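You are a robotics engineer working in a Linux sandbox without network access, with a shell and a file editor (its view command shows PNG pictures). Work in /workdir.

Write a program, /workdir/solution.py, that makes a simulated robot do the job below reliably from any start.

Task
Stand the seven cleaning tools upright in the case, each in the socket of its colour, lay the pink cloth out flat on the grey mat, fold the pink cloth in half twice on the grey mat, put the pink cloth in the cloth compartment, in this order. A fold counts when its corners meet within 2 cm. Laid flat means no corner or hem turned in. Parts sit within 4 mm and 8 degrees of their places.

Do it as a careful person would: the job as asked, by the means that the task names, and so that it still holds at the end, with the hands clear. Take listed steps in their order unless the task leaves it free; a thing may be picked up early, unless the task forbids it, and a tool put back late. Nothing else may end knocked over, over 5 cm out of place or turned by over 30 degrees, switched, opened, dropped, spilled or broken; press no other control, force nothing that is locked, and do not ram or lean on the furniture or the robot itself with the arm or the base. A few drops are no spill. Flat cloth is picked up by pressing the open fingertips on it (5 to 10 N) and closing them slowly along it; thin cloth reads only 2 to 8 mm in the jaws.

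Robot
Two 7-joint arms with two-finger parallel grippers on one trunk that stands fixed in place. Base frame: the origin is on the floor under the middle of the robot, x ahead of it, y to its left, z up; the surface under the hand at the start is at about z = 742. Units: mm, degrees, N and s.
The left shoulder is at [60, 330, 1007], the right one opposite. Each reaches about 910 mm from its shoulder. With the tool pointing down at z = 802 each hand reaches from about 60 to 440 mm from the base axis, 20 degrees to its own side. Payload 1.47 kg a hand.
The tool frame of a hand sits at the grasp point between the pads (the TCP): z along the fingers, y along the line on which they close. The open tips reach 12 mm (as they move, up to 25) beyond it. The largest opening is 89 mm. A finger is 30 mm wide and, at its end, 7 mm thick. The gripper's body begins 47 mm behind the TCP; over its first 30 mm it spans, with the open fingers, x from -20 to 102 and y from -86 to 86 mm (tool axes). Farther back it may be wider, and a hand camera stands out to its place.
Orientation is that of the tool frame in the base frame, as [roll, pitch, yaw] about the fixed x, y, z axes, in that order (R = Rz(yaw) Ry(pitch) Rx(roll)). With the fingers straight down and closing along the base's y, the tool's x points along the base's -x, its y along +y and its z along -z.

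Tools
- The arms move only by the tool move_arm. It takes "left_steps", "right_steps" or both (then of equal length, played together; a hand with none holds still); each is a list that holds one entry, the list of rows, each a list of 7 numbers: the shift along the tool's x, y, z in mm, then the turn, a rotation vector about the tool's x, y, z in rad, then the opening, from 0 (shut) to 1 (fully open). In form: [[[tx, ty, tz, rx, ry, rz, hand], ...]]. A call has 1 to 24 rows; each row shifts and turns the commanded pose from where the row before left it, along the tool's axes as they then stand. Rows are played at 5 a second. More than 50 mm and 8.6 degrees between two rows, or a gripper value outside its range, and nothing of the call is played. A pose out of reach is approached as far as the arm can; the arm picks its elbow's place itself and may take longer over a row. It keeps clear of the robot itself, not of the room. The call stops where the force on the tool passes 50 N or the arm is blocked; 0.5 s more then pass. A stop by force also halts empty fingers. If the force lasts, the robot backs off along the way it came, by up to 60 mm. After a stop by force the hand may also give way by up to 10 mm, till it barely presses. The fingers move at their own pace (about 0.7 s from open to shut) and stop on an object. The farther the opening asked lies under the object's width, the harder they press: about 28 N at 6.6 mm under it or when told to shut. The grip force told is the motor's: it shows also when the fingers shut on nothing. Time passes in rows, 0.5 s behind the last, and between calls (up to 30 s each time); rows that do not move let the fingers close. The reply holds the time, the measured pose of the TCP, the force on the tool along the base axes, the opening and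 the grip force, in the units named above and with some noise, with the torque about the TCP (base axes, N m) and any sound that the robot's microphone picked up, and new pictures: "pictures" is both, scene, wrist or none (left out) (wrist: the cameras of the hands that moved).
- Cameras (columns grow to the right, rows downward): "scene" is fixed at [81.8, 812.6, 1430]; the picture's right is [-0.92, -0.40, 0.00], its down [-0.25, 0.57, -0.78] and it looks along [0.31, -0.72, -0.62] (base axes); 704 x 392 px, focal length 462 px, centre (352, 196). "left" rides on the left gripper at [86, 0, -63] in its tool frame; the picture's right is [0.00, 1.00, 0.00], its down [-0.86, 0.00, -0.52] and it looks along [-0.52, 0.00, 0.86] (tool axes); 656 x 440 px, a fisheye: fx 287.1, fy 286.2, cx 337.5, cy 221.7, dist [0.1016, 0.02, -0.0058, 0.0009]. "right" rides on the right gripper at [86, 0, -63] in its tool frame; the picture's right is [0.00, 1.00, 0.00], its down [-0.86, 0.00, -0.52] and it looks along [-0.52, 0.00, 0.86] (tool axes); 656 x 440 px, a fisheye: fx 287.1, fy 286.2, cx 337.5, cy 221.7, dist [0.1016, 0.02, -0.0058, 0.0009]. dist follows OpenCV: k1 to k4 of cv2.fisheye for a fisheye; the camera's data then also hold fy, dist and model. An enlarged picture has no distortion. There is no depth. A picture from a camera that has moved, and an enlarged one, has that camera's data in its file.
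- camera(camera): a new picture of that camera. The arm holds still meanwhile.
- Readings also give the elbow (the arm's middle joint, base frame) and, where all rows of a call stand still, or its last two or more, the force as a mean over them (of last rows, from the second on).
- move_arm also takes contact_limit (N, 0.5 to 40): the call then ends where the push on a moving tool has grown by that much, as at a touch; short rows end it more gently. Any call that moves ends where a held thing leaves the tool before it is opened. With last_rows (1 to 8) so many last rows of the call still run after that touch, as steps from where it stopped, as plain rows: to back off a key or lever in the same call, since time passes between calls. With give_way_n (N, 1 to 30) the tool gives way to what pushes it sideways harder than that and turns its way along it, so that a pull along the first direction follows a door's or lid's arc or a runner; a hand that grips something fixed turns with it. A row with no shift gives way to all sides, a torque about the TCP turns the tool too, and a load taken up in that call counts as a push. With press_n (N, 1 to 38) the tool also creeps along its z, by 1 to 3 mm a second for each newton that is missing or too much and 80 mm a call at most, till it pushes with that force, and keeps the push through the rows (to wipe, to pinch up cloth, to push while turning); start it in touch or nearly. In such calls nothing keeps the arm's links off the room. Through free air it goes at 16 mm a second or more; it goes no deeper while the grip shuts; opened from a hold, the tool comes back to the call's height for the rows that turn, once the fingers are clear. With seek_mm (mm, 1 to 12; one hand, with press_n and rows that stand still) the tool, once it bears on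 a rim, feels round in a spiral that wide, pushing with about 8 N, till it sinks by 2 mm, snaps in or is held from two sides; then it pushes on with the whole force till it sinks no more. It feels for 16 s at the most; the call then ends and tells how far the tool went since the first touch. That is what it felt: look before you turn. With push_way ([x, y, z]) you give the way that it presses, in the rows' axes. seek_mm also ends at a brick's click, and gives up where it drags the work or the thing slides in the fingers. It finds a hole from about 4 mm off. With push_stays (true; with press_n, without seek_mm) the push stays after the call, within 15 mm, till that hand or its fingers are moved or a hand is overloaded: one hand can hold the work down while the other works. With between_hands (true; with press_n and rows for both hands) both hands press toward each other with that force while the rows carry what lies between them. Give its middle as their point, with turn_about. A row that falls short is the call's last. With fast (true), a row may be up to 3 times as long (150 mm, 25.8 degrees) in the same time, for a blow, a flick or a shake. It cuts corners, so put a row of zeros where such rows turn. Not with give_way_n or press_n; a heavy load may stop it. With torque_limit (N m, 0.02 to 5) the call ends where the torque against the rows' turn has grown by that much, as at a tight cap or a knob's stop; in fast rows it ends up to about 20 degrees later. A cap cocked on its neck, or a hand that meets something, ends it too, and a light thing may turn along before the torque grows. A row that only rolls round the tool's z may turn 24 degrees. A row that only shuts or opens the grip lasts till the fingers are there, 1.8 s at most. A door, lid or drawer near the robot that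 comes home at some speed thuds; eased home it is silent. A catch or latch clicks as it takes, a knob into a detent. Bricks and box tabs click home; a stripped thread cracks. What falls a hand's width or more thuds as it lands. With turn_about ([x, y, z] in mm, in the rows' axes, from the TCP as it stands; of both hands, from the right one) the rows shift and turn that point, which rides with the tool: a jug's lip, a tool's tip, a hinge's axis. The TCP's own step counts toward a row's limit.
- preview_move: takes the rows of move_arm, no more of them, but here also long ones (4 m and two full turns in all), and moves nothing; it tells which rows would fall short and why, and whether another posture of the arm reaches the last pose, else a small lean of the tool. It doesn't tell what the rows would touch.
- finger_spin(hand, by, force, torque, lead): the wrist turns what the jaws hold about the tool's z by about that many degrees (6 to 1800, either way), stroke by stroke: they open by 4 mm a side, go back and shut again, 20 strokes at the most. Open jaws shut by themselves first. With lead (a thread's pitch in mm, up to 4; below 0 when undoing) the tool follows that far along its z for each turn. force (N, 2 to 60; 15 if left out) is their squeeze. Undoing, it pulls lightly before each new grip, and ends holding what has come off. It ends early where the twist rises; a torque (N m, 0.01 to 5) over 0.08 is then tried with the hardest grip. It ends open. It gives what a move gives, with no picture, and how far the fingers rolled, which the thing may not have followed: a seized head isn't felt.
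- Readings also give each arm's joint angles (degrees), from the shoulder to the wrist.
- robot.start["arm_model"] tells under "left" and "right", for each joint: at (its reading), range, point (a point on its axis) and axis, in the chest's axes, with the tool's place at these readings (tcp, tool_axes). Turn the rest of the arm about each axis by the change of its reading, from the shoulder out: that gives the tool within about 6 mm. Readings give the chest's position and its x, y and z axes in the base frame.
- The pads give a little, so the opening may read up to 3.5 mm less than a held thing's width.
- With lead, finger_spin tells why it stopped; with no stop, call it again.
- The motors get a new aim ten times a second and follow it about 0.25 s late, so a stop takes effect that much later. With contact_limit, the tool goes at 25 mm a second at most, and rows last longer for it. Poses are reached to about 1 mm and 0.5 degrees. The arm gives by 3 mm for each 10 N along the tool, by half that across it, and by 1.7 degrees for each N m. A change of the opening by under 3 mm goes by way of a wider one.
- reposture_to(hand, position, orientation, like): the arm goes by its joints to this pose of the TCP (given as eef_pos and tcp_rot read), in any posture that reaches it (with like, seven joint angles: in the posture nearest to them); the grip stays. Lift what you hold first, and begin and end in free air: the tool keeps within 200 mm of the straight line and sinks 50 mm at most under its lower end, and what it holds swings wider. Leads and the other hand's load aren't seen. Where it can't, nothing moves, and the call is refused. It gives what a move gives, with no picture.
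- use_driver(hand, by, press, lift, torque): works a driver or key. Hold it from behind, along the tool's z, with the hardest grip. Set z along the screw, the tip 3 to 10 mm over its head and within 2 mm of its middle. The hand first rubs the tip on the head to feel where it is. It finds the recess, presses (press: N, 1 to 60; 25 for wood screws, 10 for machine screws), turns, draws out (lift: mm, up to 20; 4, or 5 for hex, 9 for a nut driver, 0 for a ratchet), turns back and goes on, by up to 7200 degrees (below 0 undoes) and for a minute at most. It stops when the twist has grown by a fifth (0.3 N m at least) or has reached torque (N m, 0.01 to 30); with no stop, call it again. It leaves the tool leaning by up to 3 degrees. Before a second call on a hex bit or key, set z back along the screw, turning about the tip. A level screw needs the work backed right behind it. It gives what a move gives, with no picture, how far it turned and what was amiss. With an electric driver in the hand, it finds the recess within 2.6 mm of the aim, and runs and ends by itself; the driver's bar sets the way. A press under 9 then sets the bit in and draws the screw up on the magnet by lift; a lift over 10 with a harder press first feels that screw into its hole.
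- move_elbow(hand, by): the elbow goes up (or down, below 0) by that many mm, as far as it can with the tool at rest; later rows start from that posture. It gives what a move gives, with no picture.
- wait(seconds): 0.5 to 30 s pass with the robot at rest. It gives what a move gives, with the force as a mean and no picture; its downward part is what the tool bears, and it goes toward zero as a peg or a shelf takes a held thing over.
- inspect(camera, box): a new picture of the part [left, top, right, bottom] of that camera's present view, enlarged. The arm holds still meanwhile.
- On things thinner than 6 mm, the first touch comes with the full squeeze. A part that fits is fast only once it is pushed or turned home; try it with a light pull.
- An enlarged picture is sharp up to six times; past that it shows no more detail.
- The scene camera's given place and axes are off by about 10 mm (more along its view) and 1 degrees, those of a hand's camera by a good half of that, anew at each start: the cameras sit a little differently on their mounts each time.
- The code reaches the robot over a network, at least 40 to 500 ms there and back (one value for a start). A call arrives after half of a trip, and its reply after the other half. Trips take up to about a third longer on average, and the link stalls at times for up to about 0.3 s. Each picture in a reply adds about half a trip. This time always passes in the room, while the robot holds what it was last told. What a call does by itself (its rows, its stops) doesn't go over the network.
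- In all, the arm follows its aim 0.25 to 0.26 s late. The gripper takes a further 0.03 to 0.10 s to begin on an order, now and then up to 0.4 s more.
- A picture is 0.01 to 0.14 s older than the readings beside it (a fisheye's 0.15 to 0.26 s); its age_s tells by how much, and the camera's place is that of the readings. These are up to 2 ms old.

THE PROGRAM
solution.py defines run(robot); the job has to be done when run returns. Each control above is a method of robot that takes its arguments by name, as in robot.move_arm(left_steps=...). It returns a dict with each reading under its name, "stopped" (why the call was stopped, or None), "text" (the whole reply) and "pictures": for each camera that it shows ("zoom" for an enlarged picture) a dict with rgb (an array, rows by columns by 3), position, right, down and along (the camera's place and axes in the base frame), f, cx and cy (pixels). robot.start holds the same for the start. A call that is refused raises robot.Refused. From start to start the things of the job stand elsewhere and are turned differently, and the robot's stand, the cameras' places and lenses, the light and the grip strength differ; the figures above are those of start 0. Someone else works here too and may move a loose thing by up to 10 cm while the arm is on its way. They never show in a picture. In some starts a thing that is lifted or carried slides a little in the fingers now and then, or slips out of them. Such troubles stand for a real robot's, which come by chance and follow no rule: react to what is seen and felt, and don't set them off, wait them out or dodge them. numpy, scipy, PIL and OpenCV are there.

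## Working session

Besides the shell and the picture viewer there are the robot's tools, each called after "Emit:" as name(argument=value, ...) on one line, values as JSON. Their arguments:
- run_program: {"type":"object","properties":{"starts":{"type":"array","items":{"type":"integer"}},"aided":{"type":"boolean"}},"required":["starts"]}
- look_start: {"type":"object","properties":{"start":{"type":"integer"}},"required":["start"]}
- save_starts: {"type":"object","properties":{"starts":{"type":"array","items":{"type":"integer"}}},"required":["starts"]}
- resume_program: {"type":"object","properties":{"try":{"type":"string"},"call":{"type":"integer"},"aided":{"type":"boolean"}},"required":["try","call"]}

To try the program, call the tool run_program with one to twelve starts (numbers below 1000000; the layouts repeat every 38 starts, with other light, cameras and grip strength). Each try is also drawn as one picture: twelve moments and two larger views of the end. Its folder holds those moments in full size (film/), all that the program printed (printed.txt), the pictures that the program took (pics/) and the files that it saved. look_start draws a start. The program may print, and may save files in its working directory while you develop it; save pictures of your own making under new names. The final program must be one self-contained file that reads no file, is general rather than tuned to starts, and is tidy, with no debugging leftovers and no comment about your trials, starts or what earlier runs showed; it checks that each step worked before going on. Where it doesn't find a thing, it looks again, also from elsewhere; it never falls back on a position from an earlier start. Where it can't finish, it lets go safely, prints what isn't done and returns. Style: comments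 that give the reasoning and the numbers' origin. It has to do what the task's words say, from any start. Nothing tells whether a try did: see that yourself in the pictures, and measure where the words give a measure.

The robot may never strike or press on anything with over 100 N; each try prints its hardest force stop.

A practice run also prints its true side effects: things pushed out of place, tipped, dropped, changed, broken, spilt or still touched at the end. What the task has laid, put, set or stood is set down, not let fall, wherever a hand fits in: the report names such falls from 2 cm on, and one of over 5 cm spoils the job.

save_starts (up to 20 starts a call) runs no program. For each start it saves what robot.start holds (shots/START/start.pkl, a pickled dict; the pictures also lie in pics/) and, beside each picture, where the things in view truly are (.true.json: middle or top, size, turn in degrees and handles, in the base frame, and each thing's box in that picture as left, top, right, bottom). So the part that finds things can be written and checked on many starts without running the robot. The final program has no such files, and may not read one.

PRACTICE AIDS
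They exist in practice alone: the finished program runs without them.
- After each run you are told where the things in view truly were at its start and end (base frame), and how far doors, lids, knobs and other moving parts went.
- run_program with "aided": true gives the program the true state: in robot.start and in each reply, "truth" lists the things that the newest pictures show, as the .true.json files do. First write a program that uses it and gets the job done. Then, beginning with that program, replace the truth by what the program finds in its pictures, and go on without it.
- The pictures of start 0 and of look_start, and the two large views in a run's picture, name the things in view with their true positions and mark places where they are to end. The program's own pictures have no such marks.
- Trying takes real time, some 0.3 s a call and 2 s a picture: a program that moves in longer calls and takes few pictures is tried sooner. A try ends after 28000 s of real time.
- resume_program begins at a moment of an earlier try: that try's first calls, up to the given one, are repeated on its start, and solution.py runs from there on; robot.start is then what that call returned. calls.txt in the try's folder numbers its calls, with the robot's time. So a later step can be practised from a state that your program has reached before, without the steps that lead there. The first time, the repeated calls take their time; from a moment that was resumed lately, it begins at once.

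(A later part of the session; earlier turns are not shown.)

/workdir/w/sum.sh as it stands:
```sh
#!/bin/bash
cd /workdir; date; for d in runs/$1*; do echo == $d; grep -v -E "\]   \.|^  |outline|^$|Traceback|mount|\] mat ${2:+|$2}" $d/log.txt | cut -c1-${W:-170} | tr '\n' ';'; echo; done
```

Emit:
run_program(starts=[1,7,9,22,34], aided=true)

```text
start 1: the program ran to its end; ended at 64 s after 31 calls; force stops 0; side effects: none; picture: runs/009_start1/film.png
truly, at the start (base frame, mm): black kit case middle [655.0, 244.0, 755.0], turned -17.0 degrees; blue screen spray middle [418.0, 184.0, 788.0], turned -10.0 degrees; red air duster middle [422.0, 253.0, 792.0], turned 133.0 degrees; purple dropper bottle middle [390.0, 127.0, 779.0], turned -93.0 degrees; yellow keyboard brush middle [484.0, 425.0, 783.0], turned -102.0 degrees; green gel pot middle [546.0, 432.0, 768.0], turned 121.0 degrees; orange swab tube middle [404.0, 461.0, 782.0], turned -68.0 degrees; teal lens pen middle [373.0, 388.0, 778.0], turned 64.0 degrees; pink cloth middle [525.0, -115.0, 762.0], its own corners [[452.0, -50.0, 761.0], [508.0, -105.0, 743.0], [482.0, -160.0, 745.0], [592.0, -44.0, 743.0]], 28% lying open; grey mat top [560.0, -105.0, 742.0], turned -90.0 degrees; cloth compartment top [707.0, 227.0, 746.0], turned -17.0 degrees
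truly, at the end (base frame, mm): black kit case middle [655.0, 244.0, 755.0], turned -17.0 degrees; blue screen spray middle [418.0, 184.0, 788.0], turned -10.0 degrees; red air duster middle [422.0, 253.0, 792.0], turned 133.0 degrees; purple dropper bottle middle [390.0, 127.0, 779.0], turned -93.0 degrees; yellow keyboard brush middle [484.0, 425.0, 783.0], turned -102.0 degrees; green gel pot middle [546.0, 432.0, 768.0], turned 121.0 degrees; orange swab tube middle [404.0, 461.0, 782.0], turned -68.0 degrees; teal lens pen middle [373.0, 388.0, 778.0], turned 64.0 degrees; pink cloth middle [525.0, -115.0, 762.0], its own corners [[452.0, -50.0, 761.0], [508.0, -105.0, 743.0], [482.0, -160.0, 745.0], [592.0, -44.0, 743.0]], 28% lying open; grey mat top [560.0, -105.0, 742.0], turned -90.0 degrees; cloth compartment top [707.0, 227.0, 746.0], turned -17.0 degrees

start 7: the program ran to its end; ended at 161 s after 72 calls; force stops 0; side effects: kit cloth is still touched; picture: runs/009_start7/film.png
truly, at the start (base frame, mm): black kit case middle [618.0, 244.0, 755.0], turned -94.0 degrees; blue screen spray middle [405.0, 447.0, 788.0], turned 42.0 degrees; red air duster middle [441.0, 161.0, 792.0], turned -107.0 degrees; purple dropper bottle middle [427.0, 94.0, 779.0], turned -81.0 degrees; yellow keyboard brush middle [385.0, 283.0, 783.0], turned -88.0 degrees; green gel pot middle [462.0, 235.0, 768.0], turned 141.0 degrees; orange swab tube middle [383.0, 205.0, 782.0], turned 174.0 degrees; teal lens pen middle [472.0, 94.0, 778.0], turned 41.0 degrees; pink cloth middle [587.0, -113.0, 760.0], its own corners [[494.0, -69.0, 757.0], [564.0, -99.0, 743.0], [570.0, -166.0, 765.0], [652.0, -12.0, 743.0]], 32% lying open;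 grey mat top [560.0, -155.0, 742.0], turned -90.0 degrees; cloth compartment top [615.0, 189.0, 746.0], turned -94.0 degrees
truly, at the end (base frame, mm): black kit case middle [618.0, 244.0, 755.0], turned -94.0 degrees; blue screen spray middle [405.0, 447.0, 788.0], turned 42.0 degrees; red air duster middle [441.0, 161.0, 792.0], turned -107.0 degrees; purple dropper bottle middle [427.0, 94.0, 779.0], turned -81.0 degrees; yellow keyboard brush middle [385.0, 283.0, 783.0], turned -88.0 degrees; green gel pot middle [462.0, 235.0, 768.0], turned 141.0 degrees; orange swab tube middle [383.0, 205.0, 782.0], turned 174.0 degrees; teal lens pen middle [472.0, 94.0, 778.0], turned 41.0 degrees; pink cloth middle [504.0, -95.0, 772.0], its own corners [[442.0, -53.0, 743.0], [516.0, 17.0, 856.0], [539.0, -75.0, 743.0], [482.0, -262.0, 757.0]], 53% lying open; grey mat top [560.0, -155.0, 742.0], turned -90.0 degrees; cloth compartment top [615.0, 189.0, 746.0], turned -94.0 degrees
truly, parts that move: light switch rocker turns from -7 (shut) to 7 (open) degrees: 7 at the start, 7 to 7 on the way, 7 at the end

start 9: the program ran to its end; ended at 62 s after 31 calls; force stops 0; side effects: none; picture: runs/009_start9/film.png
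truly, at the start (base frame, mm): black kit case middle [580.0, 220.0, 755.0], turned -75.0 degrees; blue screen spray middle [399.0, 236.0, 788.0], turned -19.0 degrees; red air duster middle [461.0, 443.0, 792.0], turned 116.0 degrees; purple dropper bottle middle [333.0, 117.0, 779.0], turned -136.0 degrees; yellow keyboard brush middle [421.0, 291.0, 783.0], turned -114.0 degrees; green gel pot middle [369.0, 367.0, 768.0], turned 124.0 degrees; orange swab tube middle [402.0, 175.0, 782.0], turned 165.0 degrees; teal lens pen middle [400.0, 84.0, 778.0], turned 121.0 degrees; pink cloth middle [501.0, -100.0, 762.0], its own corners [[445.0, -28.0, 758.0], [492.0, -93.0, 743.0], [451.0, -143.0, 754.0], [560.0, -18.0, 743.0]], 26% lying open; grey mat top [510.0, -155.0, 742.0], turned -90.0 degrees; cloth compartment top [595.0, 167.0, 746.0], turned -75.0 degrees
truly, at the end (base frame, mm): black kit case middle [580.0, 220.0, 755.0], turned -75.0 degrees; blue screen spray middle [399.0, 236.0, 788.0], turned -19.0 degrees; red air duster middle [461.0, 443.0, 792.0], turned 116.0 degrees; purple dropper bottle middle [333.0, 117.0, 779.0], turned -136.0 degrees; yellow keyboard brush middle [421.0, 291.0, 783.0], turned -114.0 degrees; green gel pot middle [369.0, 367.0, 768.0], turned 124.0 degrees; orange swab tube middle [402.0, 175.0, 782.0], turned 165.0 degrees; teal lens pen middle [400.0, 84.0, 778.0], turned 121.0 degrees; pink cloth middle [501.0, -100.0, 762.0], its own corners [[445.0, -28.0, 758.0], [492.0, -93.0, 743.0], [451.0, -143.0, 754.0], [560.0, -18.0, 743.0]], 26% lying open; grey mat top [510.0, -155.0, 742.0], turned -90.0 degrees; cloth compartment top [595.0, 167.0, 746.0], turned -75.0 degrees; teal t-shirt middle [339.0, 836.0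, 784.0], its own corners (two of the hem, then the upper outer ends) [[245.0, 828.0, 744.0], [349.0, 855.0, 742.0], [258.0, 708.0, 752.0], [270.0, 896.0, 741.0]], the middle of its top edge [449.0, 804.0, 744.0], 12% lying open

start 22: the program ran to its end; ended at 106 s after 54 calls; force stops 0; side effects: kit cloth is still touched; picture: runs/009_start22/film.png
truly, at the start (base frame, mm): black kit case middle [748.0, 220.0, 755.0], turned 12.0 degrees; blue screen spray middle [466.0, 206.0, 788.0], turned -58.0 degrees; red air duster middle [613.0, 378.0, 792.0], turned 85.0 degrees; purple dropper bottle middle [470.0, 378.0, 779.0], turned 137.0 degrees; yellow keyboard brush middle [520.0, 229.0, 783.0], turned -53.0 degrees; green gel pot middle [457.0, 457.0, 768.0], turned 148.0 degrees; orange swab tube middle [481.0, 85.0, 782.0], turned -151.0 degrees; teal lens pen middle [554.0, 402.0, 778.0], turned -142.0 degrees; pink cloth middle [583.0, -103.0, 762.0], its own corners [[494.0, -73.0, 752.0], [556.0, -118.0, 743.0], [572.0, -158.0, 754.0], [605.0, 0.0, 743.0]], 25% lying open; grey mat top [610.0, -155.0, 742.0], turned -90.0 degrees; cloth compartment top [802.0, 232.0, 746.0], turned 12.0 degrees
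truly, at the end (base frame, mm): black kit case middle [748.0, 220.0, 755.0], turned 12.0 degrees; blue screen spray middle [466.0, 206.0, 788.0], turned -58.0 degrees; red air duster middle [613.0, 378.0, 792.0], turned 85.0 degrees; purple dropper bottle middle [470.0, 378.0, 779.0], turned 137.0 degrees; yellow keyboard brush middle [520.0, 229.0, 783.0], turned -53.0 degrees; green gel pot middle [457.0, 457.0, 768.0], turned 148.0 degrees; orange swab tube middle [481.0, 85.0, 782.0], turned -151.0 degrees; teal lens pen middle [554.0, 402.0, 778.0], turned -142.0 degrees; pink cloth middle [599.0, -306.0, 780.0], its own corners [[548.0, -326.0, 846.0], [616.0, -320.0, 752.0], [605.0, -210.0, 744.0], [571.0, -247.0, 751.0]], 20% lying open; grey mat top [610.0, -155.0, 742.0], turned -90.0 degrees; cloth compartment top [802.0, 232.0, 746.0], turned 12.0 degrees; light switch rocker middle [936.0, -330.0, 1143.0], turned to 7.0 degrees (shut -7.0, open 7.0)
truly, parts that move: light switch rocker turns from -7 (shut) to 7 (open) degrees: 7 at the start, 7 to 7 on the way, 7 at the end

start 34: the program ran to its end; ended at 145 s after 70 calls; force stops 1, the hardest at 50 N; side effects: kit cloth is still touched; picture: runs/009_start34/film.png
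truly, at the start (base frame, mm): black kit case middle [567.0, 186.0, 755.0], turned 16.0 degrees; blue screen spray middle [556.0, 417.0, 788.0], turned -69.0 degrees; red air duster middle [351.0, 394.0, 792.0], turned -154.0 degrees; purple dropper bottle middle [362.0, 148.0, 779.0], turned -159.0 degrees; yellow keyboard brush middle [412.0, 353.0, 783.0], turned -110.0 degrees; green gel pot middle [449.0, 433.0, 768.0], turned 152.0 degrees; orange swab tube middle [311.0, 117.0, 782.0], turned -117.0 degrees; teal lens pen middle [321.0, 238.0, 778.0], turned 50.0 degrees; pink cloth middle [526.0, -104.0, 762.0], its own corners [[477.0, -30.0, 753.0], [516.0, -92.0, 743.0], [469.0, -133.0, 754.0], [602.0, -35.0, 743.0]], 26% lying open; grey mat top [510.0, -155.0, 742.0], turned -90.0 degrees; cloth compartment top [619.0, 201.0, 746.0], turned 16.0 degrees
truly, at the end (base frame, mm): black kit case middle [567.0, 186.0, 755.0], turned 16.0 degrees; blue screen spray middle [556.0, 417.0, 788.0], turned -69.0 degrees; red air duster middle [351.0, 394.0, 792.0], turned -154.0 degrees; purple dropper bottle middle [362.0, 148.0, 779.0], turned -159.0 degrees; yellow keyboard brush middle [412.0, 353.0, 783.0], turned -110.0 degrees; green gel pot middle [449.0, 433.0, 768.0], turned 152.0 degrees; orange swab tube middle [311.0, 117.0, 782.0], turned -117.0 degrees; teal lens pen middle [321.0, 238.0, 778.0], turned 50.0 degrees; pink cloth middle [479.0, -95.0, 776.0], its own corners [[369.0, -127.0, 752.0], [471.0, 15.0, 839.0], [482.0, -53.0, 743.0], [479.0, -254.0, 746.0]], 48% lying open; grey mat top [510.0, -155.0, 742.0], turned -90.0 degrees; cloth compartment top [619.0, 201.0, 746.0], turned 16.0 degrees
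truly, parts that move: light switch rocker turns from -7 (shut) to 7 (open) degrees: 7 at the start, 7 to 7 on the way, 7 at the end
```

```bash
cd /workdir; w/sum.sh 009; python3 w/mont.py 6 330 $(for d in runs/009*; do ls $d/o*.png | tail -3; done)
```

```text
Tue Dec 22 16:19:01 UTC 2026
== runs/009_start1
<run_path>.Setback: the right arm fell short;
== runs/009_start22
[47 92s] pinched 3.5;TypeError: 'NoneType' object is not subscriptable;
== runs/009_start34
[47 95s] pinched 2.2;[59 121s] pinched 2.2;[69 142s] asym [54.5 97. ] 75;<run_path>.Setback: stopped in row 7 (right hand): the force on the tool passed its limit at 50 N (the readings are from after the stop); the commanded pose is now the me;
== runs/009_start7
[47 104s] pinched 2.7;[58 129s] pinched 3.2;[68 151s] asym [94. 10.] 75;<run_path>.Slipped: stopped in row 5 (right hand): the held thing left the tool; the commanded pose is now the measured one;
== runs/009_start9
<run_path>.Setback: the right arm fell short;ls: cannot access 'runs/009_start1/o*.png': No such file or directory
ls: cannot access 'runs/009_start9/o*.png': No such file or directory
```

View /workdir/w/a.png

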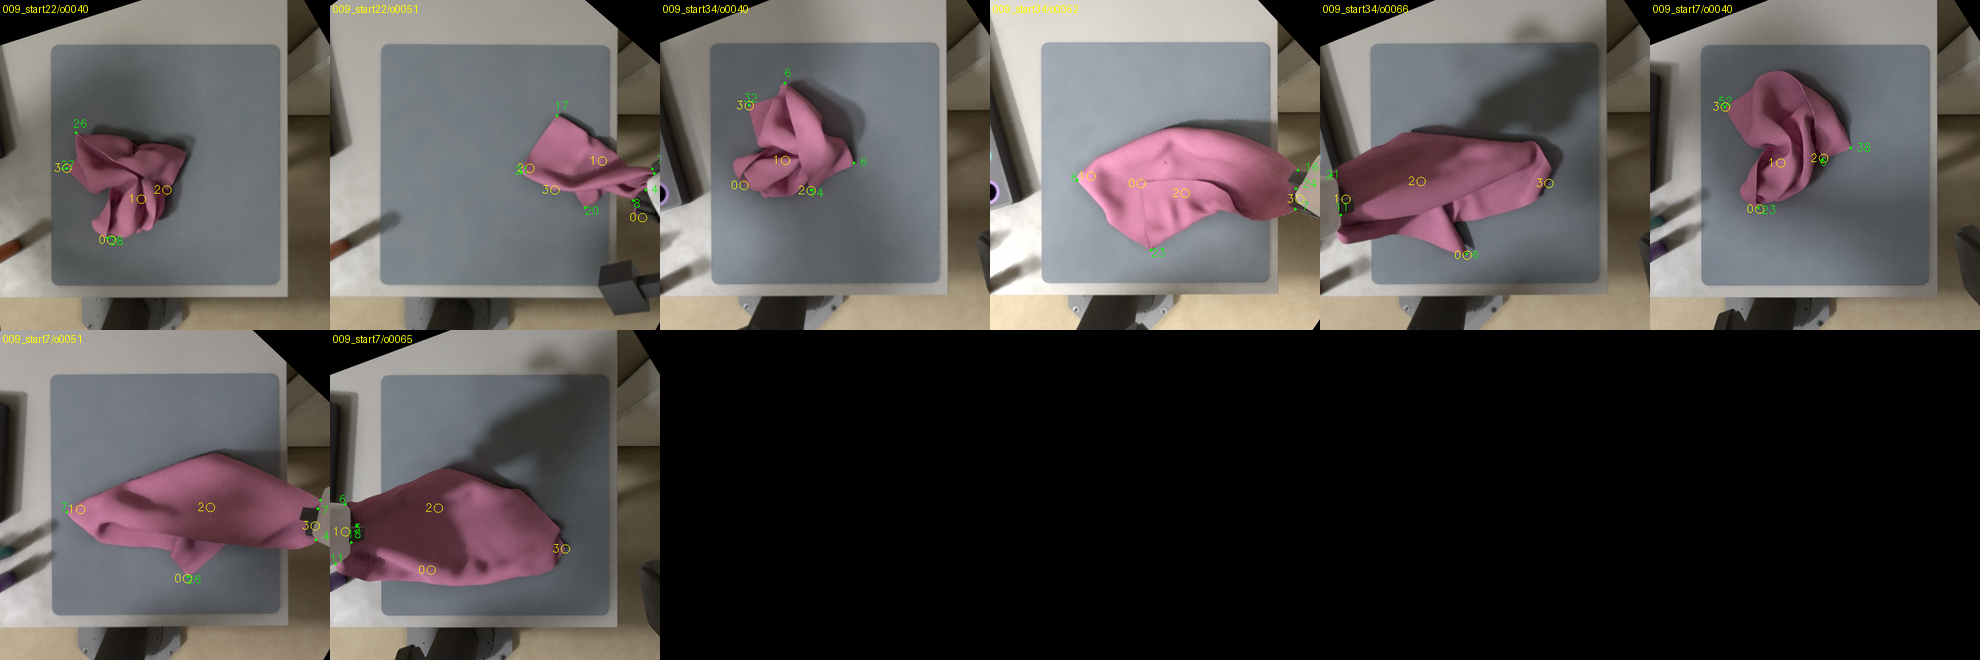

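```bash
cd /workdir && wc -l src/*.py w/*.py && cat src/10_base.py src/20_rig.py
```

```text
  203 src/10_base.py
  183 src/20_rig.py
  139 src/30_find.py
   95 src/35_site.py
   93 src/50_clothsee.py
   52 w/cal0.py
   42 w/dev.py
   54 w/exp1.py
   78 w/lib0.py
   24 w/mont.py
   11 w/pic.py
  713 w/sol.py
    8 w/t1.py
   19 w/tab.py
 1714 total
"""Packs the cleaning kit: seven tools into their sockets, then the cloth, spread and folded.

Everything is found with the two hand cameras, which are first calibrated on the case's
coloured rings. Every step is a loop of look, act, look again, so a thing that was moved or
that slipped is simply found anew. Lengths are in mm and angles in degrees, in the base frame.
"""
import itertools
from dataclasses import dataclass
from functools import cached_property

import cv2
import numpy as np
from scipy.ndimage import gaussian_filter1d, map_coordinates, maximum_filter1d
from scipy.optimize import least_squares
from scipy.spatial import cKDTree
from scipy.spatial.transform import Rotation

# ------------------------------------------------------------------------------------------
# The workplace and the things (sizes as measured; their places are always looked for)
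# ------------------------------------------------------------------------------------------
TABLE_Z = 740.0
MAT_Z = 742.0
MAT_SIZE = np.array([380.0, 360.0])
WALL_BEHIND_MAT = 130.0             # the table ends this far behind the mat, at a wall
CASE_SIZE = np.array([298.0, 188.0])
CASE_TOP = 770.0
CASE_FLOOR = 746.0
COMPARTMENT_AT = np.array([55.0, 0.0])     # in the case's axes, x along its length
COMPARTMENT_SIZE = 180.0
RING_WIDTH = 4.0
SOCKET_PLAY = 1.0                   # a socket's radius exceeds its tool's by this much
UP = np.array([0.0, 0.0, 1.0])


@dataclass(frozen=True)
class Kind:
    """A cleaning tool: a coloured cylinder with a neutral cap, and the socket it belongs in."""
    name: str
    hue: float          # of body and ring, in white light
    radius: float
    body: float         # height of the coloured cylinder
    shoulder: float     # height up to which it has its full width
    height: float
    socket: tuple       # in the case's axes


KINDS = (
    Kind("green gel pot", 130, 18.0, 44, 56, 56, (-69, 23)),
    Kind("teal lens pen", 178, 9.5, 62, 76, 76, (-69, -69)),
    Kind("purple dropper bottle", 272, 13.0, 50, 50, 79, (-122, -62)),
    Kind("orange swab tube", 21, 12.0, 72, 84, 84, (-69, -26)),
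    Kind("yellow keyboard brush", 46, 10.0, 58, 58, 86, (-69, 69)),
    Kind("blue screen spray", 219, 16.0, 72, 72, 97, (-122, 62)),
    Kind("red air duster", 3, 17.0, 80, 80, 105, (-122, 0)),
)


class Setback(Exception):
    """A step did not go as planned; its caller makes things safe, looks and tries again."""


class Slipped(Setback):
    """What a hand held has left it."""


# ------------------------------------------------------------------------------------------
# Geometry
# ------------------------------------------------------------------------------------------
def toward(angle):
    """The level unit vector (or vectors) with that bearing."""
    angle = np.radians(angle)
    return np.stack([np.cos(angle), np.sin(angle)], axis=-1)


def bearing(vector):
    return float(np.degrees(np.arctan2(vector[1], vector[0])))


def wrap(angle, middle=0.0, period=360.0):
    """The equivalent angle nearest to middle."""
    return (angle - middle + period / 2) % period - period / 2 + middle


def length(vectors):
    return np.linalg.norm(vectors, axis=-1)


def unit(vectors):
    return vectors / np.maximum(np.linalg.norm(vectors, axis=-1, keepdims=True), 1e-9)


def at_height(points, z):
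    points = np.asarray(points, float)[..., :2]
    return np.concatenate([points, np.full(points.shape[:-1] + (1,), float(z))], axis=-1)


@dataclass(frozen=True)
class Frame:
    """Where something lies on the table and how it is turned."""
    middle: np.ndarray
    turn: float

    def to_base(self, local):
        return self.middle + np.asarray(local) @ toward([self.turn, self.turn + 90])

    def to_local(self, points):
        return (np.asarray(points)[..., :2] - self.middle) @ toward([self.turn, self.turn + 90]).T

    def corners(self, size):
        return self.to_base(np.array([[-1, -1], [1, -1], [1, 1], [-1, 1]]) * size / 2)


@dataclass(frozen=True)
class Pose:
    """A hand's pose. From straight down, with its camera on the side that yaw points to, the
    fingers swing out along the level vector lean, by as many degrees as that is long. Unlike
    roll, pitch and yaw these numbers blend smoothly, and yaw tells which way the wrist turns."""
    tcp: np.ndarray
    yaw: float
    lean: np.ndarray = (0.0, 0.0)

    @cached_property
    def axes(self):
        swing = Rotation.from_rotvec([self.lean[1], -self.lean[0], 0], degrees=True)
        return (swing * Rotation.from_euler("xz", [180, self.yaw], degrees=True)).as_matrix()

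    @classmethod
    def putting(cls, local, point, yaw, lean=(0.0, 0.0)):
        """The pose that puts a point given in the tool's axes on a point in the room."""
        return cls(point - cls(point, yaw, lean).axes @ local, yaw, lean)

    def __add__(self, shift):
        return Pose(self.tcp + shift, self.yaw, self.lean)

    def to_base(self, local):
        return self.tcp + np.asarray(local) @ self.axes.T

    def to_local(self, points):
        return (points - self.tcp) @ self.axes


# ------------------------------------------------------------------------------------------
# Pictures
# ------------------------------------------------------------------------------------------
class View:
    """A picture with its camera, corrected by mount: a shift and a turn in the camera's axes."""

    def __init__(self, picture, mount):
        self.picture = picture
        given = np.array([picture["right"], picture["down"], picture["along"]])
        self.position = picture["position"] + mount[:3] @ given
        self.axes = Rotation.from_rotvec(mount[3:] @ given, degrees=True).apply(given)
        self.focal = np.array([picture["f"], picture.get("fy", picture["f"])])
        self.centre = np.array([picture["cx"], picture["cy"]])
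        self.size = np.array(picture["rgb"].shape[1::-1])

    @cached_property
    def rgb(self):
        return np.asarray(self.picture["rgb"], np.float32)

    def _image_radius(self, angle):
        if self.picture.get("model") != "fisheye":
            return np.tan(np.minimum(angle, 1.5))
        return angle * np.polyval([*self.picture["dist"][::-1], 1.0], angle ** 2)

    def project(self, points):
        seen = (np.asarray(points) - self.position) @ self.axes.T
        angle = np.arctan2(length(seen[..., :2]), seen[..., 2])
        return self.centre + self.focal * unit(seen[..., :2]) * self._image_radius(angle)[..., None]

    def on_level(self, pixels, z):
        """Where the rays of these pixels meet the level z."""
        offset = (pixels - self.centre) / self.focal
        angles = np.linspace(0, 1.5, 1500)
        angle = np.interp(length(offset), self._image_radius(angles), angles)[..., None]
        rays = np.concatenate([unit(offset) * np.sin(angle), np.cos(angle)], axis=-1) @ self.axes
        return self.position + rays * (z - self.position[2]) / rays[..., 2:]

    def shows(self, points):
        pixels = self.project(points)
        return np.all((pixels >= 0) & (pixels <= self.size - 1), axis=-1)

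    def sample(self, image, points):
        """A one-channel image's values where these points appear (0 outside the picture)."""
        pixels = self.project(points)
        return map_coordinates(image, [pixels[..., 1], pixels[..., 0]], order=1)

    def resample(self, image, grid):
        """The image as it falls on a grid of points, such as that of level_grid."""
        pixels = self.project(grid).astype(np.float32)
        return cv2.remap(image, pixels[..., 0], pixels[..., 1], cv2.INTER_LINEAR)


def level_grid(middle, half, z, pitch):
    """A square of points round middle; x grows with the column and y with the row."""
    steps = np.arange(-half, half + pitch / 2, pitch)
    return at_height(np.stack(np.meshgrid(steps, steps), axis=-1) + middle[:2], z)


def peak(image):
    return np.unravel_index(np.argmax(image), image.shape)


# ------------------------------------------------------------------------------------------
# The robot
# ------------------------------------------------------------------------------------------
OPEN = 89.0
STRIDE = 48.0       # mm and degrees per row, just under the limits of move_arm
SWING = 8.3
ROWS_PER_CALL = 24
TIP = np.array([0.0, 0.0, 25.0])    # between the fingertips of a hand opened by up to 40 mm
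# From the arm model: the last bend lies 247 mm behind the TCP and 76 mm off the tool's axis,
# and gets at most 649 mm from the shoulder. Near that end the arm is slow, so less is used.
WRIST_BACK, WRIST_ASIDE, ARM_LENGTH = 247.0, 76.0, 636.0
ARM_FOLDED = 200.0
EASY_POSTURE = [50, -25, -35, 130, -15, 75, 0]      # elbow up and out, wrist mid-range


class Hand:
    """One arm with its gripper and camera."""

    def __init__(self, rig, name, side):
        self.rig, self.name, self.side = rig, name, side
        self.shoulder = np.array([60.0, 330.0 * side, 1007.0])
        self.asked_gap = OPEN
        self.mount = np.zeros(6)
        view = View(rig.robot.start["pictures"][name], self.mount)
        self.camera_at = self.pose.to_local(view.position)
        self.camera_axes = view.axes @ self.pose.axes

    def reading(self, name):
        return self.rig.reply[f"{self.name}_{name}"]

    @property
    def gap(self):
        return self.reading("finger_gap")

    @property
    def pose(self):
        tcp = np.array(self.reading("eef_pos"), float)
        axes = Rotation.from_euler("xyz", self.reading("tcp_rot"), degrees=True).as_matrix()
        lean = np.degrees(np.arccos(np.clip(-axes[2, 2], -1, 1))) * toward(bearing(axes[:, 2]))
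        upright = Rotation.from_rotvec([-lean[1], lean[0], 0], degrees=True)
        # The last joint tells how far the wrist is wound up from the arm's own direction.
        wound = self.heading(tcp) + self.side * self.reading("joint angles")[6]
        return Pose(tcp, wrap(bearing(upright.apply(axes[:, 0])), wound), lean)

    @property
    def tip(self):
        return self.pose.to_base(TIP)

    @property
    def rest_pose(self):
        """High, near and on its own side: out of the other hand's way and view."""
        return Pose(np.array([360.0, 500.0 * self.side, 1030.0]), 25.0 * self.side)

    def heading(self, point):
        return bearing(point[:2] - self.shoulder[:2])

    def reaches(self, pose, spare=0.0):
        back = pose.to_local(self.shoulder) + WRIST_BACK * UP
        span = np.hypot(back[2], length(back[:2]) - WRIST_ASIDE)
        # The last joint turns 175 degrees either way; the elbow's swing uses some of that.
        wound = abs(wrap(pose.yaw - self.heading(pose.tcp)))
        return ARM_FOLDED <= span <= ARM_LENGTH - spare and wound <= 140

    def to(self, pose=None, gap=None, stride=STRIDE, rows=1):
        """One leg of a move. Those of the two hands are played together when joined by |."""
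        return {self: (pose, gap, stride, rows)}

    def tip_pose(self, point, yaw, lean=(0.0, 0.0)):
        """The fingertips at point, leaning outward beyond lean as far as the reach demands."""
        for extra in range(0, 91, 3):
            pose = Pose.putting(TIP, point, yaw, lean + extra * toward(self.heading(point)))
            if self.reaches(pose):
                return pose
        raise Setback(f"the {self.name} hand can't reach {np.round(point)}")

    def view_pose(self, target, distance, slant=0.0, twist=0.0, above=14.0):
        """A pose whose camera sees target from that distance, from slant degrees off the
        vertical on the shoulder's side, or from as near to that as the arm gets.
        The target shows above the picture's middle, since the fingers fill the lower part."""
        heading = self.heading(target)
        sight = np.array([0, -np.sin(np.radians(above)), np.cos(np.radians(above))]) @ self.camera_axes
        upright = Pose(target, heading + twist).axes @ sight
        own_lean = np.degrees(np.arccos(-upright[2])) * unit(upright[:2])
        for angle in sorted(range(-36, 65, 4), key=lambda a: abs(a - slant)):
            pose = Pose.putting(self.camera_at + distance * sight, target, heading + twist,
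                                angle * toward(heading) - own_lean)
            if self.reaches(pose, spare=10):
                return pose
        raise Setback(f"the {self.name} hand can't get a view of {np.round(target)}")

    def look(self):
        return View(self.rig.robot.camera(camera=self.name)["pictures"][self.name], self.mount)

    def look_closely(self, points):
        """An enlarged picture that takes in these points, as far as they are in view."""
        pose = self.pose
        right, down, along = self.camera_axes @ pose.axes.T
        whole = View(dict(self.rig.robot.start["pictures"][self.name], right=right, down=down,
                          along=along, position=pose.to_base(self.camera_at)), self.mount)
        pixels = whole.project(points).reshape(-1, 2)
        low = np.clip(pixels.min(axis=0) - 4, 0, whole.size - 40)
        high = np.clip(pixels.max(axis=0) + 4, low + 39, whole.size - 1)
        reply = self.rig.robot.inspect(camera=self.name, box=[int(v) for v in (*low, *high)])
        return View(reply["pictures"]["zoom"], self.mount)


class Rig:
    """Turns poses into the robot's rows and keeps its latest readings."""

    def __init__(self, robot):
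        self.robot = robot
        self.reply = robot.start
        self.left, self.right = self.hands = Hand(self, "left", 1), Hand(self, "right", -1)

    def other(self, hand):
        return self.right if hand is self.left else self.left

    def _rows(self, legs):
        """Rows for each hand that takes part, and the pose that each row ends in."""
        hands = [hand for hand in self.hands if any(hand in leg for leg in legs)]
        states = {hand: [np.r_[hand.pose.tcp, hand.pose.yaw, hand.pose.lean, hand.asked_gap]]
                  for hand in hands}
        for leg in legs:
            ends = {hand: states[hand][-1].copy() for hand in hands}
            count = 1
            for hand, (pose, gap, stride, rows) in leg.items():
                if pose is not None:
                    ends[hand][:6] = *pose.tcp, wrap(pose.yaw, hand.heading(pose.tcp)), *pose.lean
                if gap is not None:
                    ends[hand][6] = gap
                change = ends[hand] - states[hand][-1]
                count = max(count, rows, length(change[:3]) / stride,
                            (abs(change[3]) + length(change[4:6])) / SWING)
            for hand in hands:
                states[hand] += list(np.linspace(states[hand][-1], ends[hand], int(np.ceil(count)) + 1)[1:])
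        rows, poses = {}, {}
        for hand in hands:
            path = [Pose(state[:3], state[3], state[4:6]) for state in states[hand]]
            rows[hand] = [np.r_[a.to_local(b.tcp), Rotation.from_matrix(a.axes.T @ b.axes).as_rotvec(),
                                np.clip(state[6] / OPEN, 0, 1)].round(6).tolist()
                          for a, b, state in zip(path, path[1:], states[hand][1:])]
            poses[hand] = path[1:]
        return rows, poses

    def move(self, *legs, **options):
        """Plays the legs. Returns whether a touch (contact_limit) ended them early; any other
        early end is a Setback."""
        rows, poses = self._rows(legs)
        count = len(next(iter(rows.values())))
        for first in range(0, count, ROWS_PER_CALL):
            last = min(first + ROWS_PER_CALL, count)
            steps = {f"{hand.name}_steps": [rows[hand][first:last]] for hand in rows}
            self.reply = self.robot.move_arm(**steps, **options)
            stopped = self.reply["stopped"]
            if stopped and "as much as was asked" in stopped:
                return True
            if stopped:
                raise (Slipped if "left the tool" in stopped else Setback)(stopped)
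            for hand in rows:
                # A row out of reach ends a call without a stop. Pressing moves the hand too.
                if "press_n" not in options and length(hand.pose.tcp - poses[hand][last - 1].tcp) > 15:
                    raise Setback(f"the {hand.name} arm fell short")
                hand.asked_gap = rows[hand][last - 1][6] * OPEN
        return False

    def settle(self):
        """The arm lags by 0.25 s and a picture is as old again, so wait before measuring."""
        self.reply = self.robot.wait(seconds=0.5)

    def rest(self, hand):
        """Takes an empty hand up and aside, and undoes any twist that its arm has gathered."""
        pose = hand.rest_pose
        if hand.pose.tcp[2] < 940:
            self.move(hand.to(Pose(at_height(hand.pose.tcp, 950), hand.pose.yaw, hand.pose.lean)))
        twist = np.abs(np.subtract(hand.reading("joint angles"), EASY_POSTURE))[[0, 2, 4, 6]]
        if np.any(twist > [60, 60, 60, 130]):
            angles = Rotation.from_matrix(pose.axes).as_euler("xyz", degrees=True)
            self.reply = self.robot.reposture_to(hand=hand.name, position=pose.tcp.tolist(),
                                                 orientation=angles.tolist(), like=EASY_POSTURE)
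        if length(hand.pose.tcp - pose.tcp) > 20 or hand.asked_gap < OPEN - 1:
            self.move(hand.to(pose, OPEN))
```

```bash
cd /workdir && cat src/30_find.py src/35_site.py
```

```text
# ------------------------------------------------------------------------------------------
# Finding the case and the mat, and calibrating the cameras
# ------------------------------------------------------------------------------------------
def colour_match(rgb, kind):
    """From 0 to 1: how much each pixel has this tool's colour."""
    hue, saturation, value = cv2.split(cv2.cvtColor(rgb / 255, cv2.COLOR_RGB2HSV))
    off = wrap(hue - kind.hue)
    # A hue belongs to the nearest of the tools' and the cloth's, up to 25 degrees away.
    others = wrap(np.array([k.hue for k in KINDS if k is not kind] + [CLOTH_HUE]) - kind.hue)
    room = np.minimum(min(25, others[others > 0].min() / 2) - off,
                      off - max(-25, others[others < 0].max() / 2))
    # Table, mat and case stay under a saturation of 0.3; hue means nothing in the dark.
    return (np.clip(0.5 + room / 6, 0, 1) * np.clip((saturation - 0.27) / 0.16, 0, 1)
            * np.clip((saturation * value - 0.04) / 0.05, 0, 1)).astype(np.float32)


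def spot_case(view):
    """The case's rough frame, where the seven rings fit the picture best, or None."""
    pitch = 2.0
    grid = level_grid(view.position, 560, CASE_TOP, pitch)
    radii = length(level_grid(np.zeros(2), 30, 0, pitch))
    ring_maps = []
    for kind in KINDS:
        off = np.abs(radii - (kind.radius + SOCKET_PLAY + RING_WIDTH / 2))
        ring, beside = off <= 2, (off >= 4) & (off <= 7)
        kernel = (ring / ring.sum() - beside / beside.sum()).astype(np.float32)
        match = cv2.filter2D(view.resample(colour_match(view.rgb, kind), grid), -1, kernel)
        ring_maps.append(cv2.dilate(np.clip(match, 0, 0.4) / 0.4, np.ones((3, 3))) + 0.2 * match)
    best_score, best = 3.0, None        # as good as three clear rings; chance gives under two
    for turn in range(-180, 180, 2):
        total = 0
        for kind, ring_map in zip(KINDS, ring_maps):
            shift = np.rint(Frame(np.zeros(2), turn).to_base(kind.socket) / pitch).astype(int)
            total = total + np.roll(ring_map, -shift[::-1], axis=(0, 1))
        if total.max() > best_score:
            best_score, best = total.max(), Frame(grid[peak(total)][:2], turn)
    return best


def socket_field(case):
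    """The corners of the part of the case that holds the sockets, with a margin."""
    return at_height(case.to_base(list(itertools.product((-158, -32), (-100, 100)))), CASE_TOP)


def edge_offsets(profiles, steps):
    """Where profiles, sampled at steps from inside to outside, fall; and by how much. The
    area under a profile gives the edge's place finer than a pixel, however blurred it is."""
    inside, outside = profiles[:, :4].mean(axis=1), profiles[:, -4:].mean(axis=1)
    fall = inside - outside
    share = np.clip((profiles - outside[:, None]) / np.maximum(fall, 1e-6)[:, None], 0, 1)
    return steps[0] + (steps[1] - steps[0]) * (share.sum(axis=1) - 0.5), fall


def ring_middles(view, case):
    """The middle of each ring that shows well, within 18 mm of where the case has it."""
    spokes = toward(np.arange(0, 360, 7.5))
    chroma = np.ptp(view.rgb, axis=2)
    matches = {kind: colour_match(view.rgb, kind) for kind in KINDS}

    def around(image, middles, radii):
        points = middles[..., None, None, :] + np.asarray(radii)[:, None] * spokes[:, None, :]
        return view.sample(image, at_height(points, CASE_TOP))

    def fit(kind, middles):
        values = around(matches[kind], middles, kind.radius + SOCKET_PLAY + RING_WIDTH + np.array([-2, 2]))
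        return values[..., 0] - values[..., 1]

    wide, near = (level_grid(np.zeros(2), half, 0, pitch)[..., :2].reshape(-1, 2)
                  for half, pitch in ((18, 1.5), (5, 0.5)))
    shift = wide[np.argmax(sum(fit(k, case.to_base(k.socket) + wide).mean(axis=1) for k in KINDS))]
    steps = np.linspace(-2, 2, 41)
    found = {}
    for kind in KINDS:
        outer = kind.radius + SOCKET_PLAY + RING_WIDTH
        middles = case.to_base(kind.socket) + shift + near
        scores = fit(kind, middles).mean(axis=1)
        middle = middles[scores >= scores.max() - 0.02].mean(axis=0)
        for _ in range(2):
            offsets, fall = edge_offsets(around(chroma, middle, outer + steps), steps)
            clear = (fall > 12) & (fit(kind, middle) > 0.3)
            if clear.mean() < 0.55:     # a circle is well fixed by more than half of it
                break
            circle = least_squares(lambda x: offsets[clear] - x[2] - spokes[clear] @ x[:2],
                                   np.zeros(3), loss="soft_l1", f_scale=0.1).x
            middle = middle + circle[:2]
        else:
            found[kind] = middle
    return found


def fit_frame(local, seen):
    """The frame that carries the local points nearest to those seen."""
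    a, b = (points @ [1, 1j] for points in (local - local.mean(axis=0), seen - seen.mean(axis=0)))
    turn = np.degrees(np.angle(np.sum(b * a.conj())))
    return Frame(seen.mean(axis=0) - Frame(np.zeros(2), turn).to_base(local.mean(axis=0)), turn)


def fit_mount(sightings, case):
    """The camera's mount and the case's frame that explain (picture, kinds, pixels) sightings
    of the rings, and each sighting's remaining error in mm."""
    def errors(x):
        frame = Frame(x[6:8], x[8])
        return [View(picture, x[:6]).on_level(pixels, CASE_TOP)[:, :2]
                - frame.to_base([kind.socket for kind in kinds]) for picture, kinds, pixels in sightings]

    def residuals(x):
        # A weak pull toward the given mount, which is good to some 6 mm and 0.6 degrees.
        return np.r_[np.concatenate(errors(x)).ravel(), 0.2 * x[:3] / 6, 0.2 * x[3:6] / 0.6]

    x = least_squares(residuals, np.r_[np.zeros(6), case.middle, case.turn]).x
    return x[:6], Frame(x[6:8], x[8]), np.array([length(e).mean() for e in errors(x)])


def spot_mat(view):
    """The mat's frame, or None: the rectangle of its size that is darker and bluer than what
    lies round it."""
    pitch = 2.0
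    grid = level_grid(view.position, 560, MAT_Z, pitch)
    red, _, blue = cv2.split(np.log(view.resample(cv2.GaussianBlur(view.rgb, (0, 0), 0.8), grid) + 10))
    shown = cv2.erode(view.shows(grid).astype(np.uint8), np.ones((7, 7)))
    best_score, best = 0.45, None       # nearly half of the border shows clearly
    for turn in range(-44, 46, 2):
        total = np.zeros_like(red)
        for side in range(4):
            outward, along = toward([turn + 90 * side, turn + 90 * side + 90])
            across, width = MAT_SIZE[side % 2], MAT_SIZE[1 - side % 2]
            step = np.rint(2 * outward).astype(int)[::-1]
            brighter, redder = (np.roll(image, -step, axis=(0, 1)) - np.roll(image, step, axis=(0, 1))
                                for image in (red, red - blue))
            border = np.minimum(brighter / 0.25, redder / 0.08)
            border = (np.clip(border, 0, 1) + 0.05 * np.clip(border, 0, 3)) * shown
            for place in np.linspace(-0.45, 0.45, 10):
                shift = np.rint((outward * across / 2 + along * width * place) / pitch).astype(int)
                total += np.roll(border, -shift[::-1], axis=(0, 1)) / 40
        if total.max() > best_score:
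            best_score, best = total.max(), Frame(grid[peak(total)][:2], turn)
    return best


# ------------------------------------------------------------------------------------------
# What stands where, and how much room a hand has among it
# ------------------------------------------------------------------------------------------
def finger_reach(gap):
    """How far the fingertips lie beyond the TCP; they swing back as they open."""
    return float(np.interp(gap, [0, 15, 30, 45, 60, 75, 89], [24.3, 25.2, 24.9, 23.4, 21, 17.2, 12.3]))


def hand_points(hand, gap):
    """Points on the outside of the hand, in the tool's axes, from boxes round its parts."""
    pad, end, knuckle = gap / 2, finger_reach(gap), 52 + 0.38 * gap
    finger = [(-15, 15, pad, pad + 7, end - 15, end), (-15, 15, pad, pad + 13, end - 52, end - 15),
              (-9, 9, pad, pad + 23, end - 52, end - 28), (-10, 10, pad, (pad + 23 + knuckle) / 2, end - 60, end - 45),
              (-10, 10, pad, knuckle, end - 85, end - 58)]
    boxes = [(box, 5) for box in finger] + [((a, b, -d, -c, e, f), 5) for a, b, c, d, e, f in finger]
    x, y, z = hand.camera_at
    boxes += [((-27, 27, -52, 52, -90, -47), 9), ((-56, 45, -50, 50, -290, -75), 20),
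              ((x - 14, x + 28, y - 15, y + 15, z - 34, z + 10), 9), ((30, x, -6, 6, -115, z - 15), 12)]
    points = []
    for box, pitch in boxes:
        low, high = np.array(box[::2], float), np.array(box[1::2], float)
        lines = [np.linspace(a, b, int((b - a) / pitch) + 2) for a, b in zip(low, high)]
        solid = np.stack(np.meshgrid(*lines), axis=-1).reshape(-1, 3)
        points.append(solid[np.any((solid == low) | (solid == high), axis=1)])
    return np.concatenate(points)


def outside(*excess):
    """The distance from a box or cylinder, given by how much a point exceeds each extent."""
    excess = np.array(excess)
    return np.linalg.norm(np.maximum(excess, 0), axis=0) + np.minimum(excess.max(axis=0), 0)


class Site:
    """The latest knowledge of the table."""

    def __init__(self, rig):
        self.rig = rig
        self.case = self.mat = None
        self.tools = {}

    def clearance(self, points, ignore=None):
        """The least distance of these points from the wall, the case and the tools."""
        wall = self.mat.corners(MAT_SIZE)[:, 0].max() + WALL_BEHIND_MAT
        beyond = np.abs(self.case.to_local(points)) - CASE_SIZE / 2
        distances = [wall - points[:, 0], outside(*beyond.T, points[:, 2] - CASE_TOP)]
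        distances += [tool.distance(points) for tool in self.tools.values() if tool.kind is not ignore]
        return min(d.min() for d in distances)

    def overviews(self, hand):
        """Pictures of the table from above, from one place after another on this hand's side."""
        for x, y in ((540, 220), (680, 300), (400, 300), (600, 60), (600, 450)):
            self.rig.move(hand.to(hand.view_pose(np.array([x, 80 + y * hand.side, TABLE_Z]), 400)))
            self.rig.settle()
            yield hand.look()

    def search(self, hand, spot, name):
        for view in self.overviews(hand):
            found = spot(view)
            if found:
                return found
        raise Setback(f"the {name} was not found")

    def calibrate(self, hand, views):
        """The given camera poses are off by more than the sockets' play. Seen from several
        sides and distances, the rings fix both the camera's true mount and the case."""
        sightings = []
        for distance, slant, twist in views:
            field = socket_field(self.case)
            self.rig.move(hand.to(hand.view_pose(field.mean(axis=0), distance, slant, twist, above=8)))
            self.rig.settle()
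            view = hand.look_closely(field)
            rings = ring_middles(view, self.case)
            if len(rings) >= 3:
                sightings.append((view.picture, list(rings), view.project(at_height(list(rings.values()), CASE_TOP))))
        if len(sightings) < len(views) - 1:
            raise Setback("the rings were not seen well enough to calibrate")
        mount, case, errors = fit_mount(sightings, self.case)
        if errors.max() > 2:
            raise Setback("the views of the rings disagree")
        hand.mount = mount
        return case

    def survey(self):
        rig, left, right = self.rig, self.rig.left, self.rig.right
        rig.rest(right)
        rig.rest(left)
        self.case = self.search(left, spot_case, "case")
        self.case = self.calibrate(left, ((380, 0, 0), (280, 5, 90), (220, 10, 0), (280, 5, -90), (330, 30, -20)))
        rig.rest(left)
        self.calibrate(right, ((460, 35, 0), (400, 25, 70), (340, 20, 0), (400, 25, -70)))
        self.mat = self.search(right, spot_mat, "mat")
        rig.rest(right)
```

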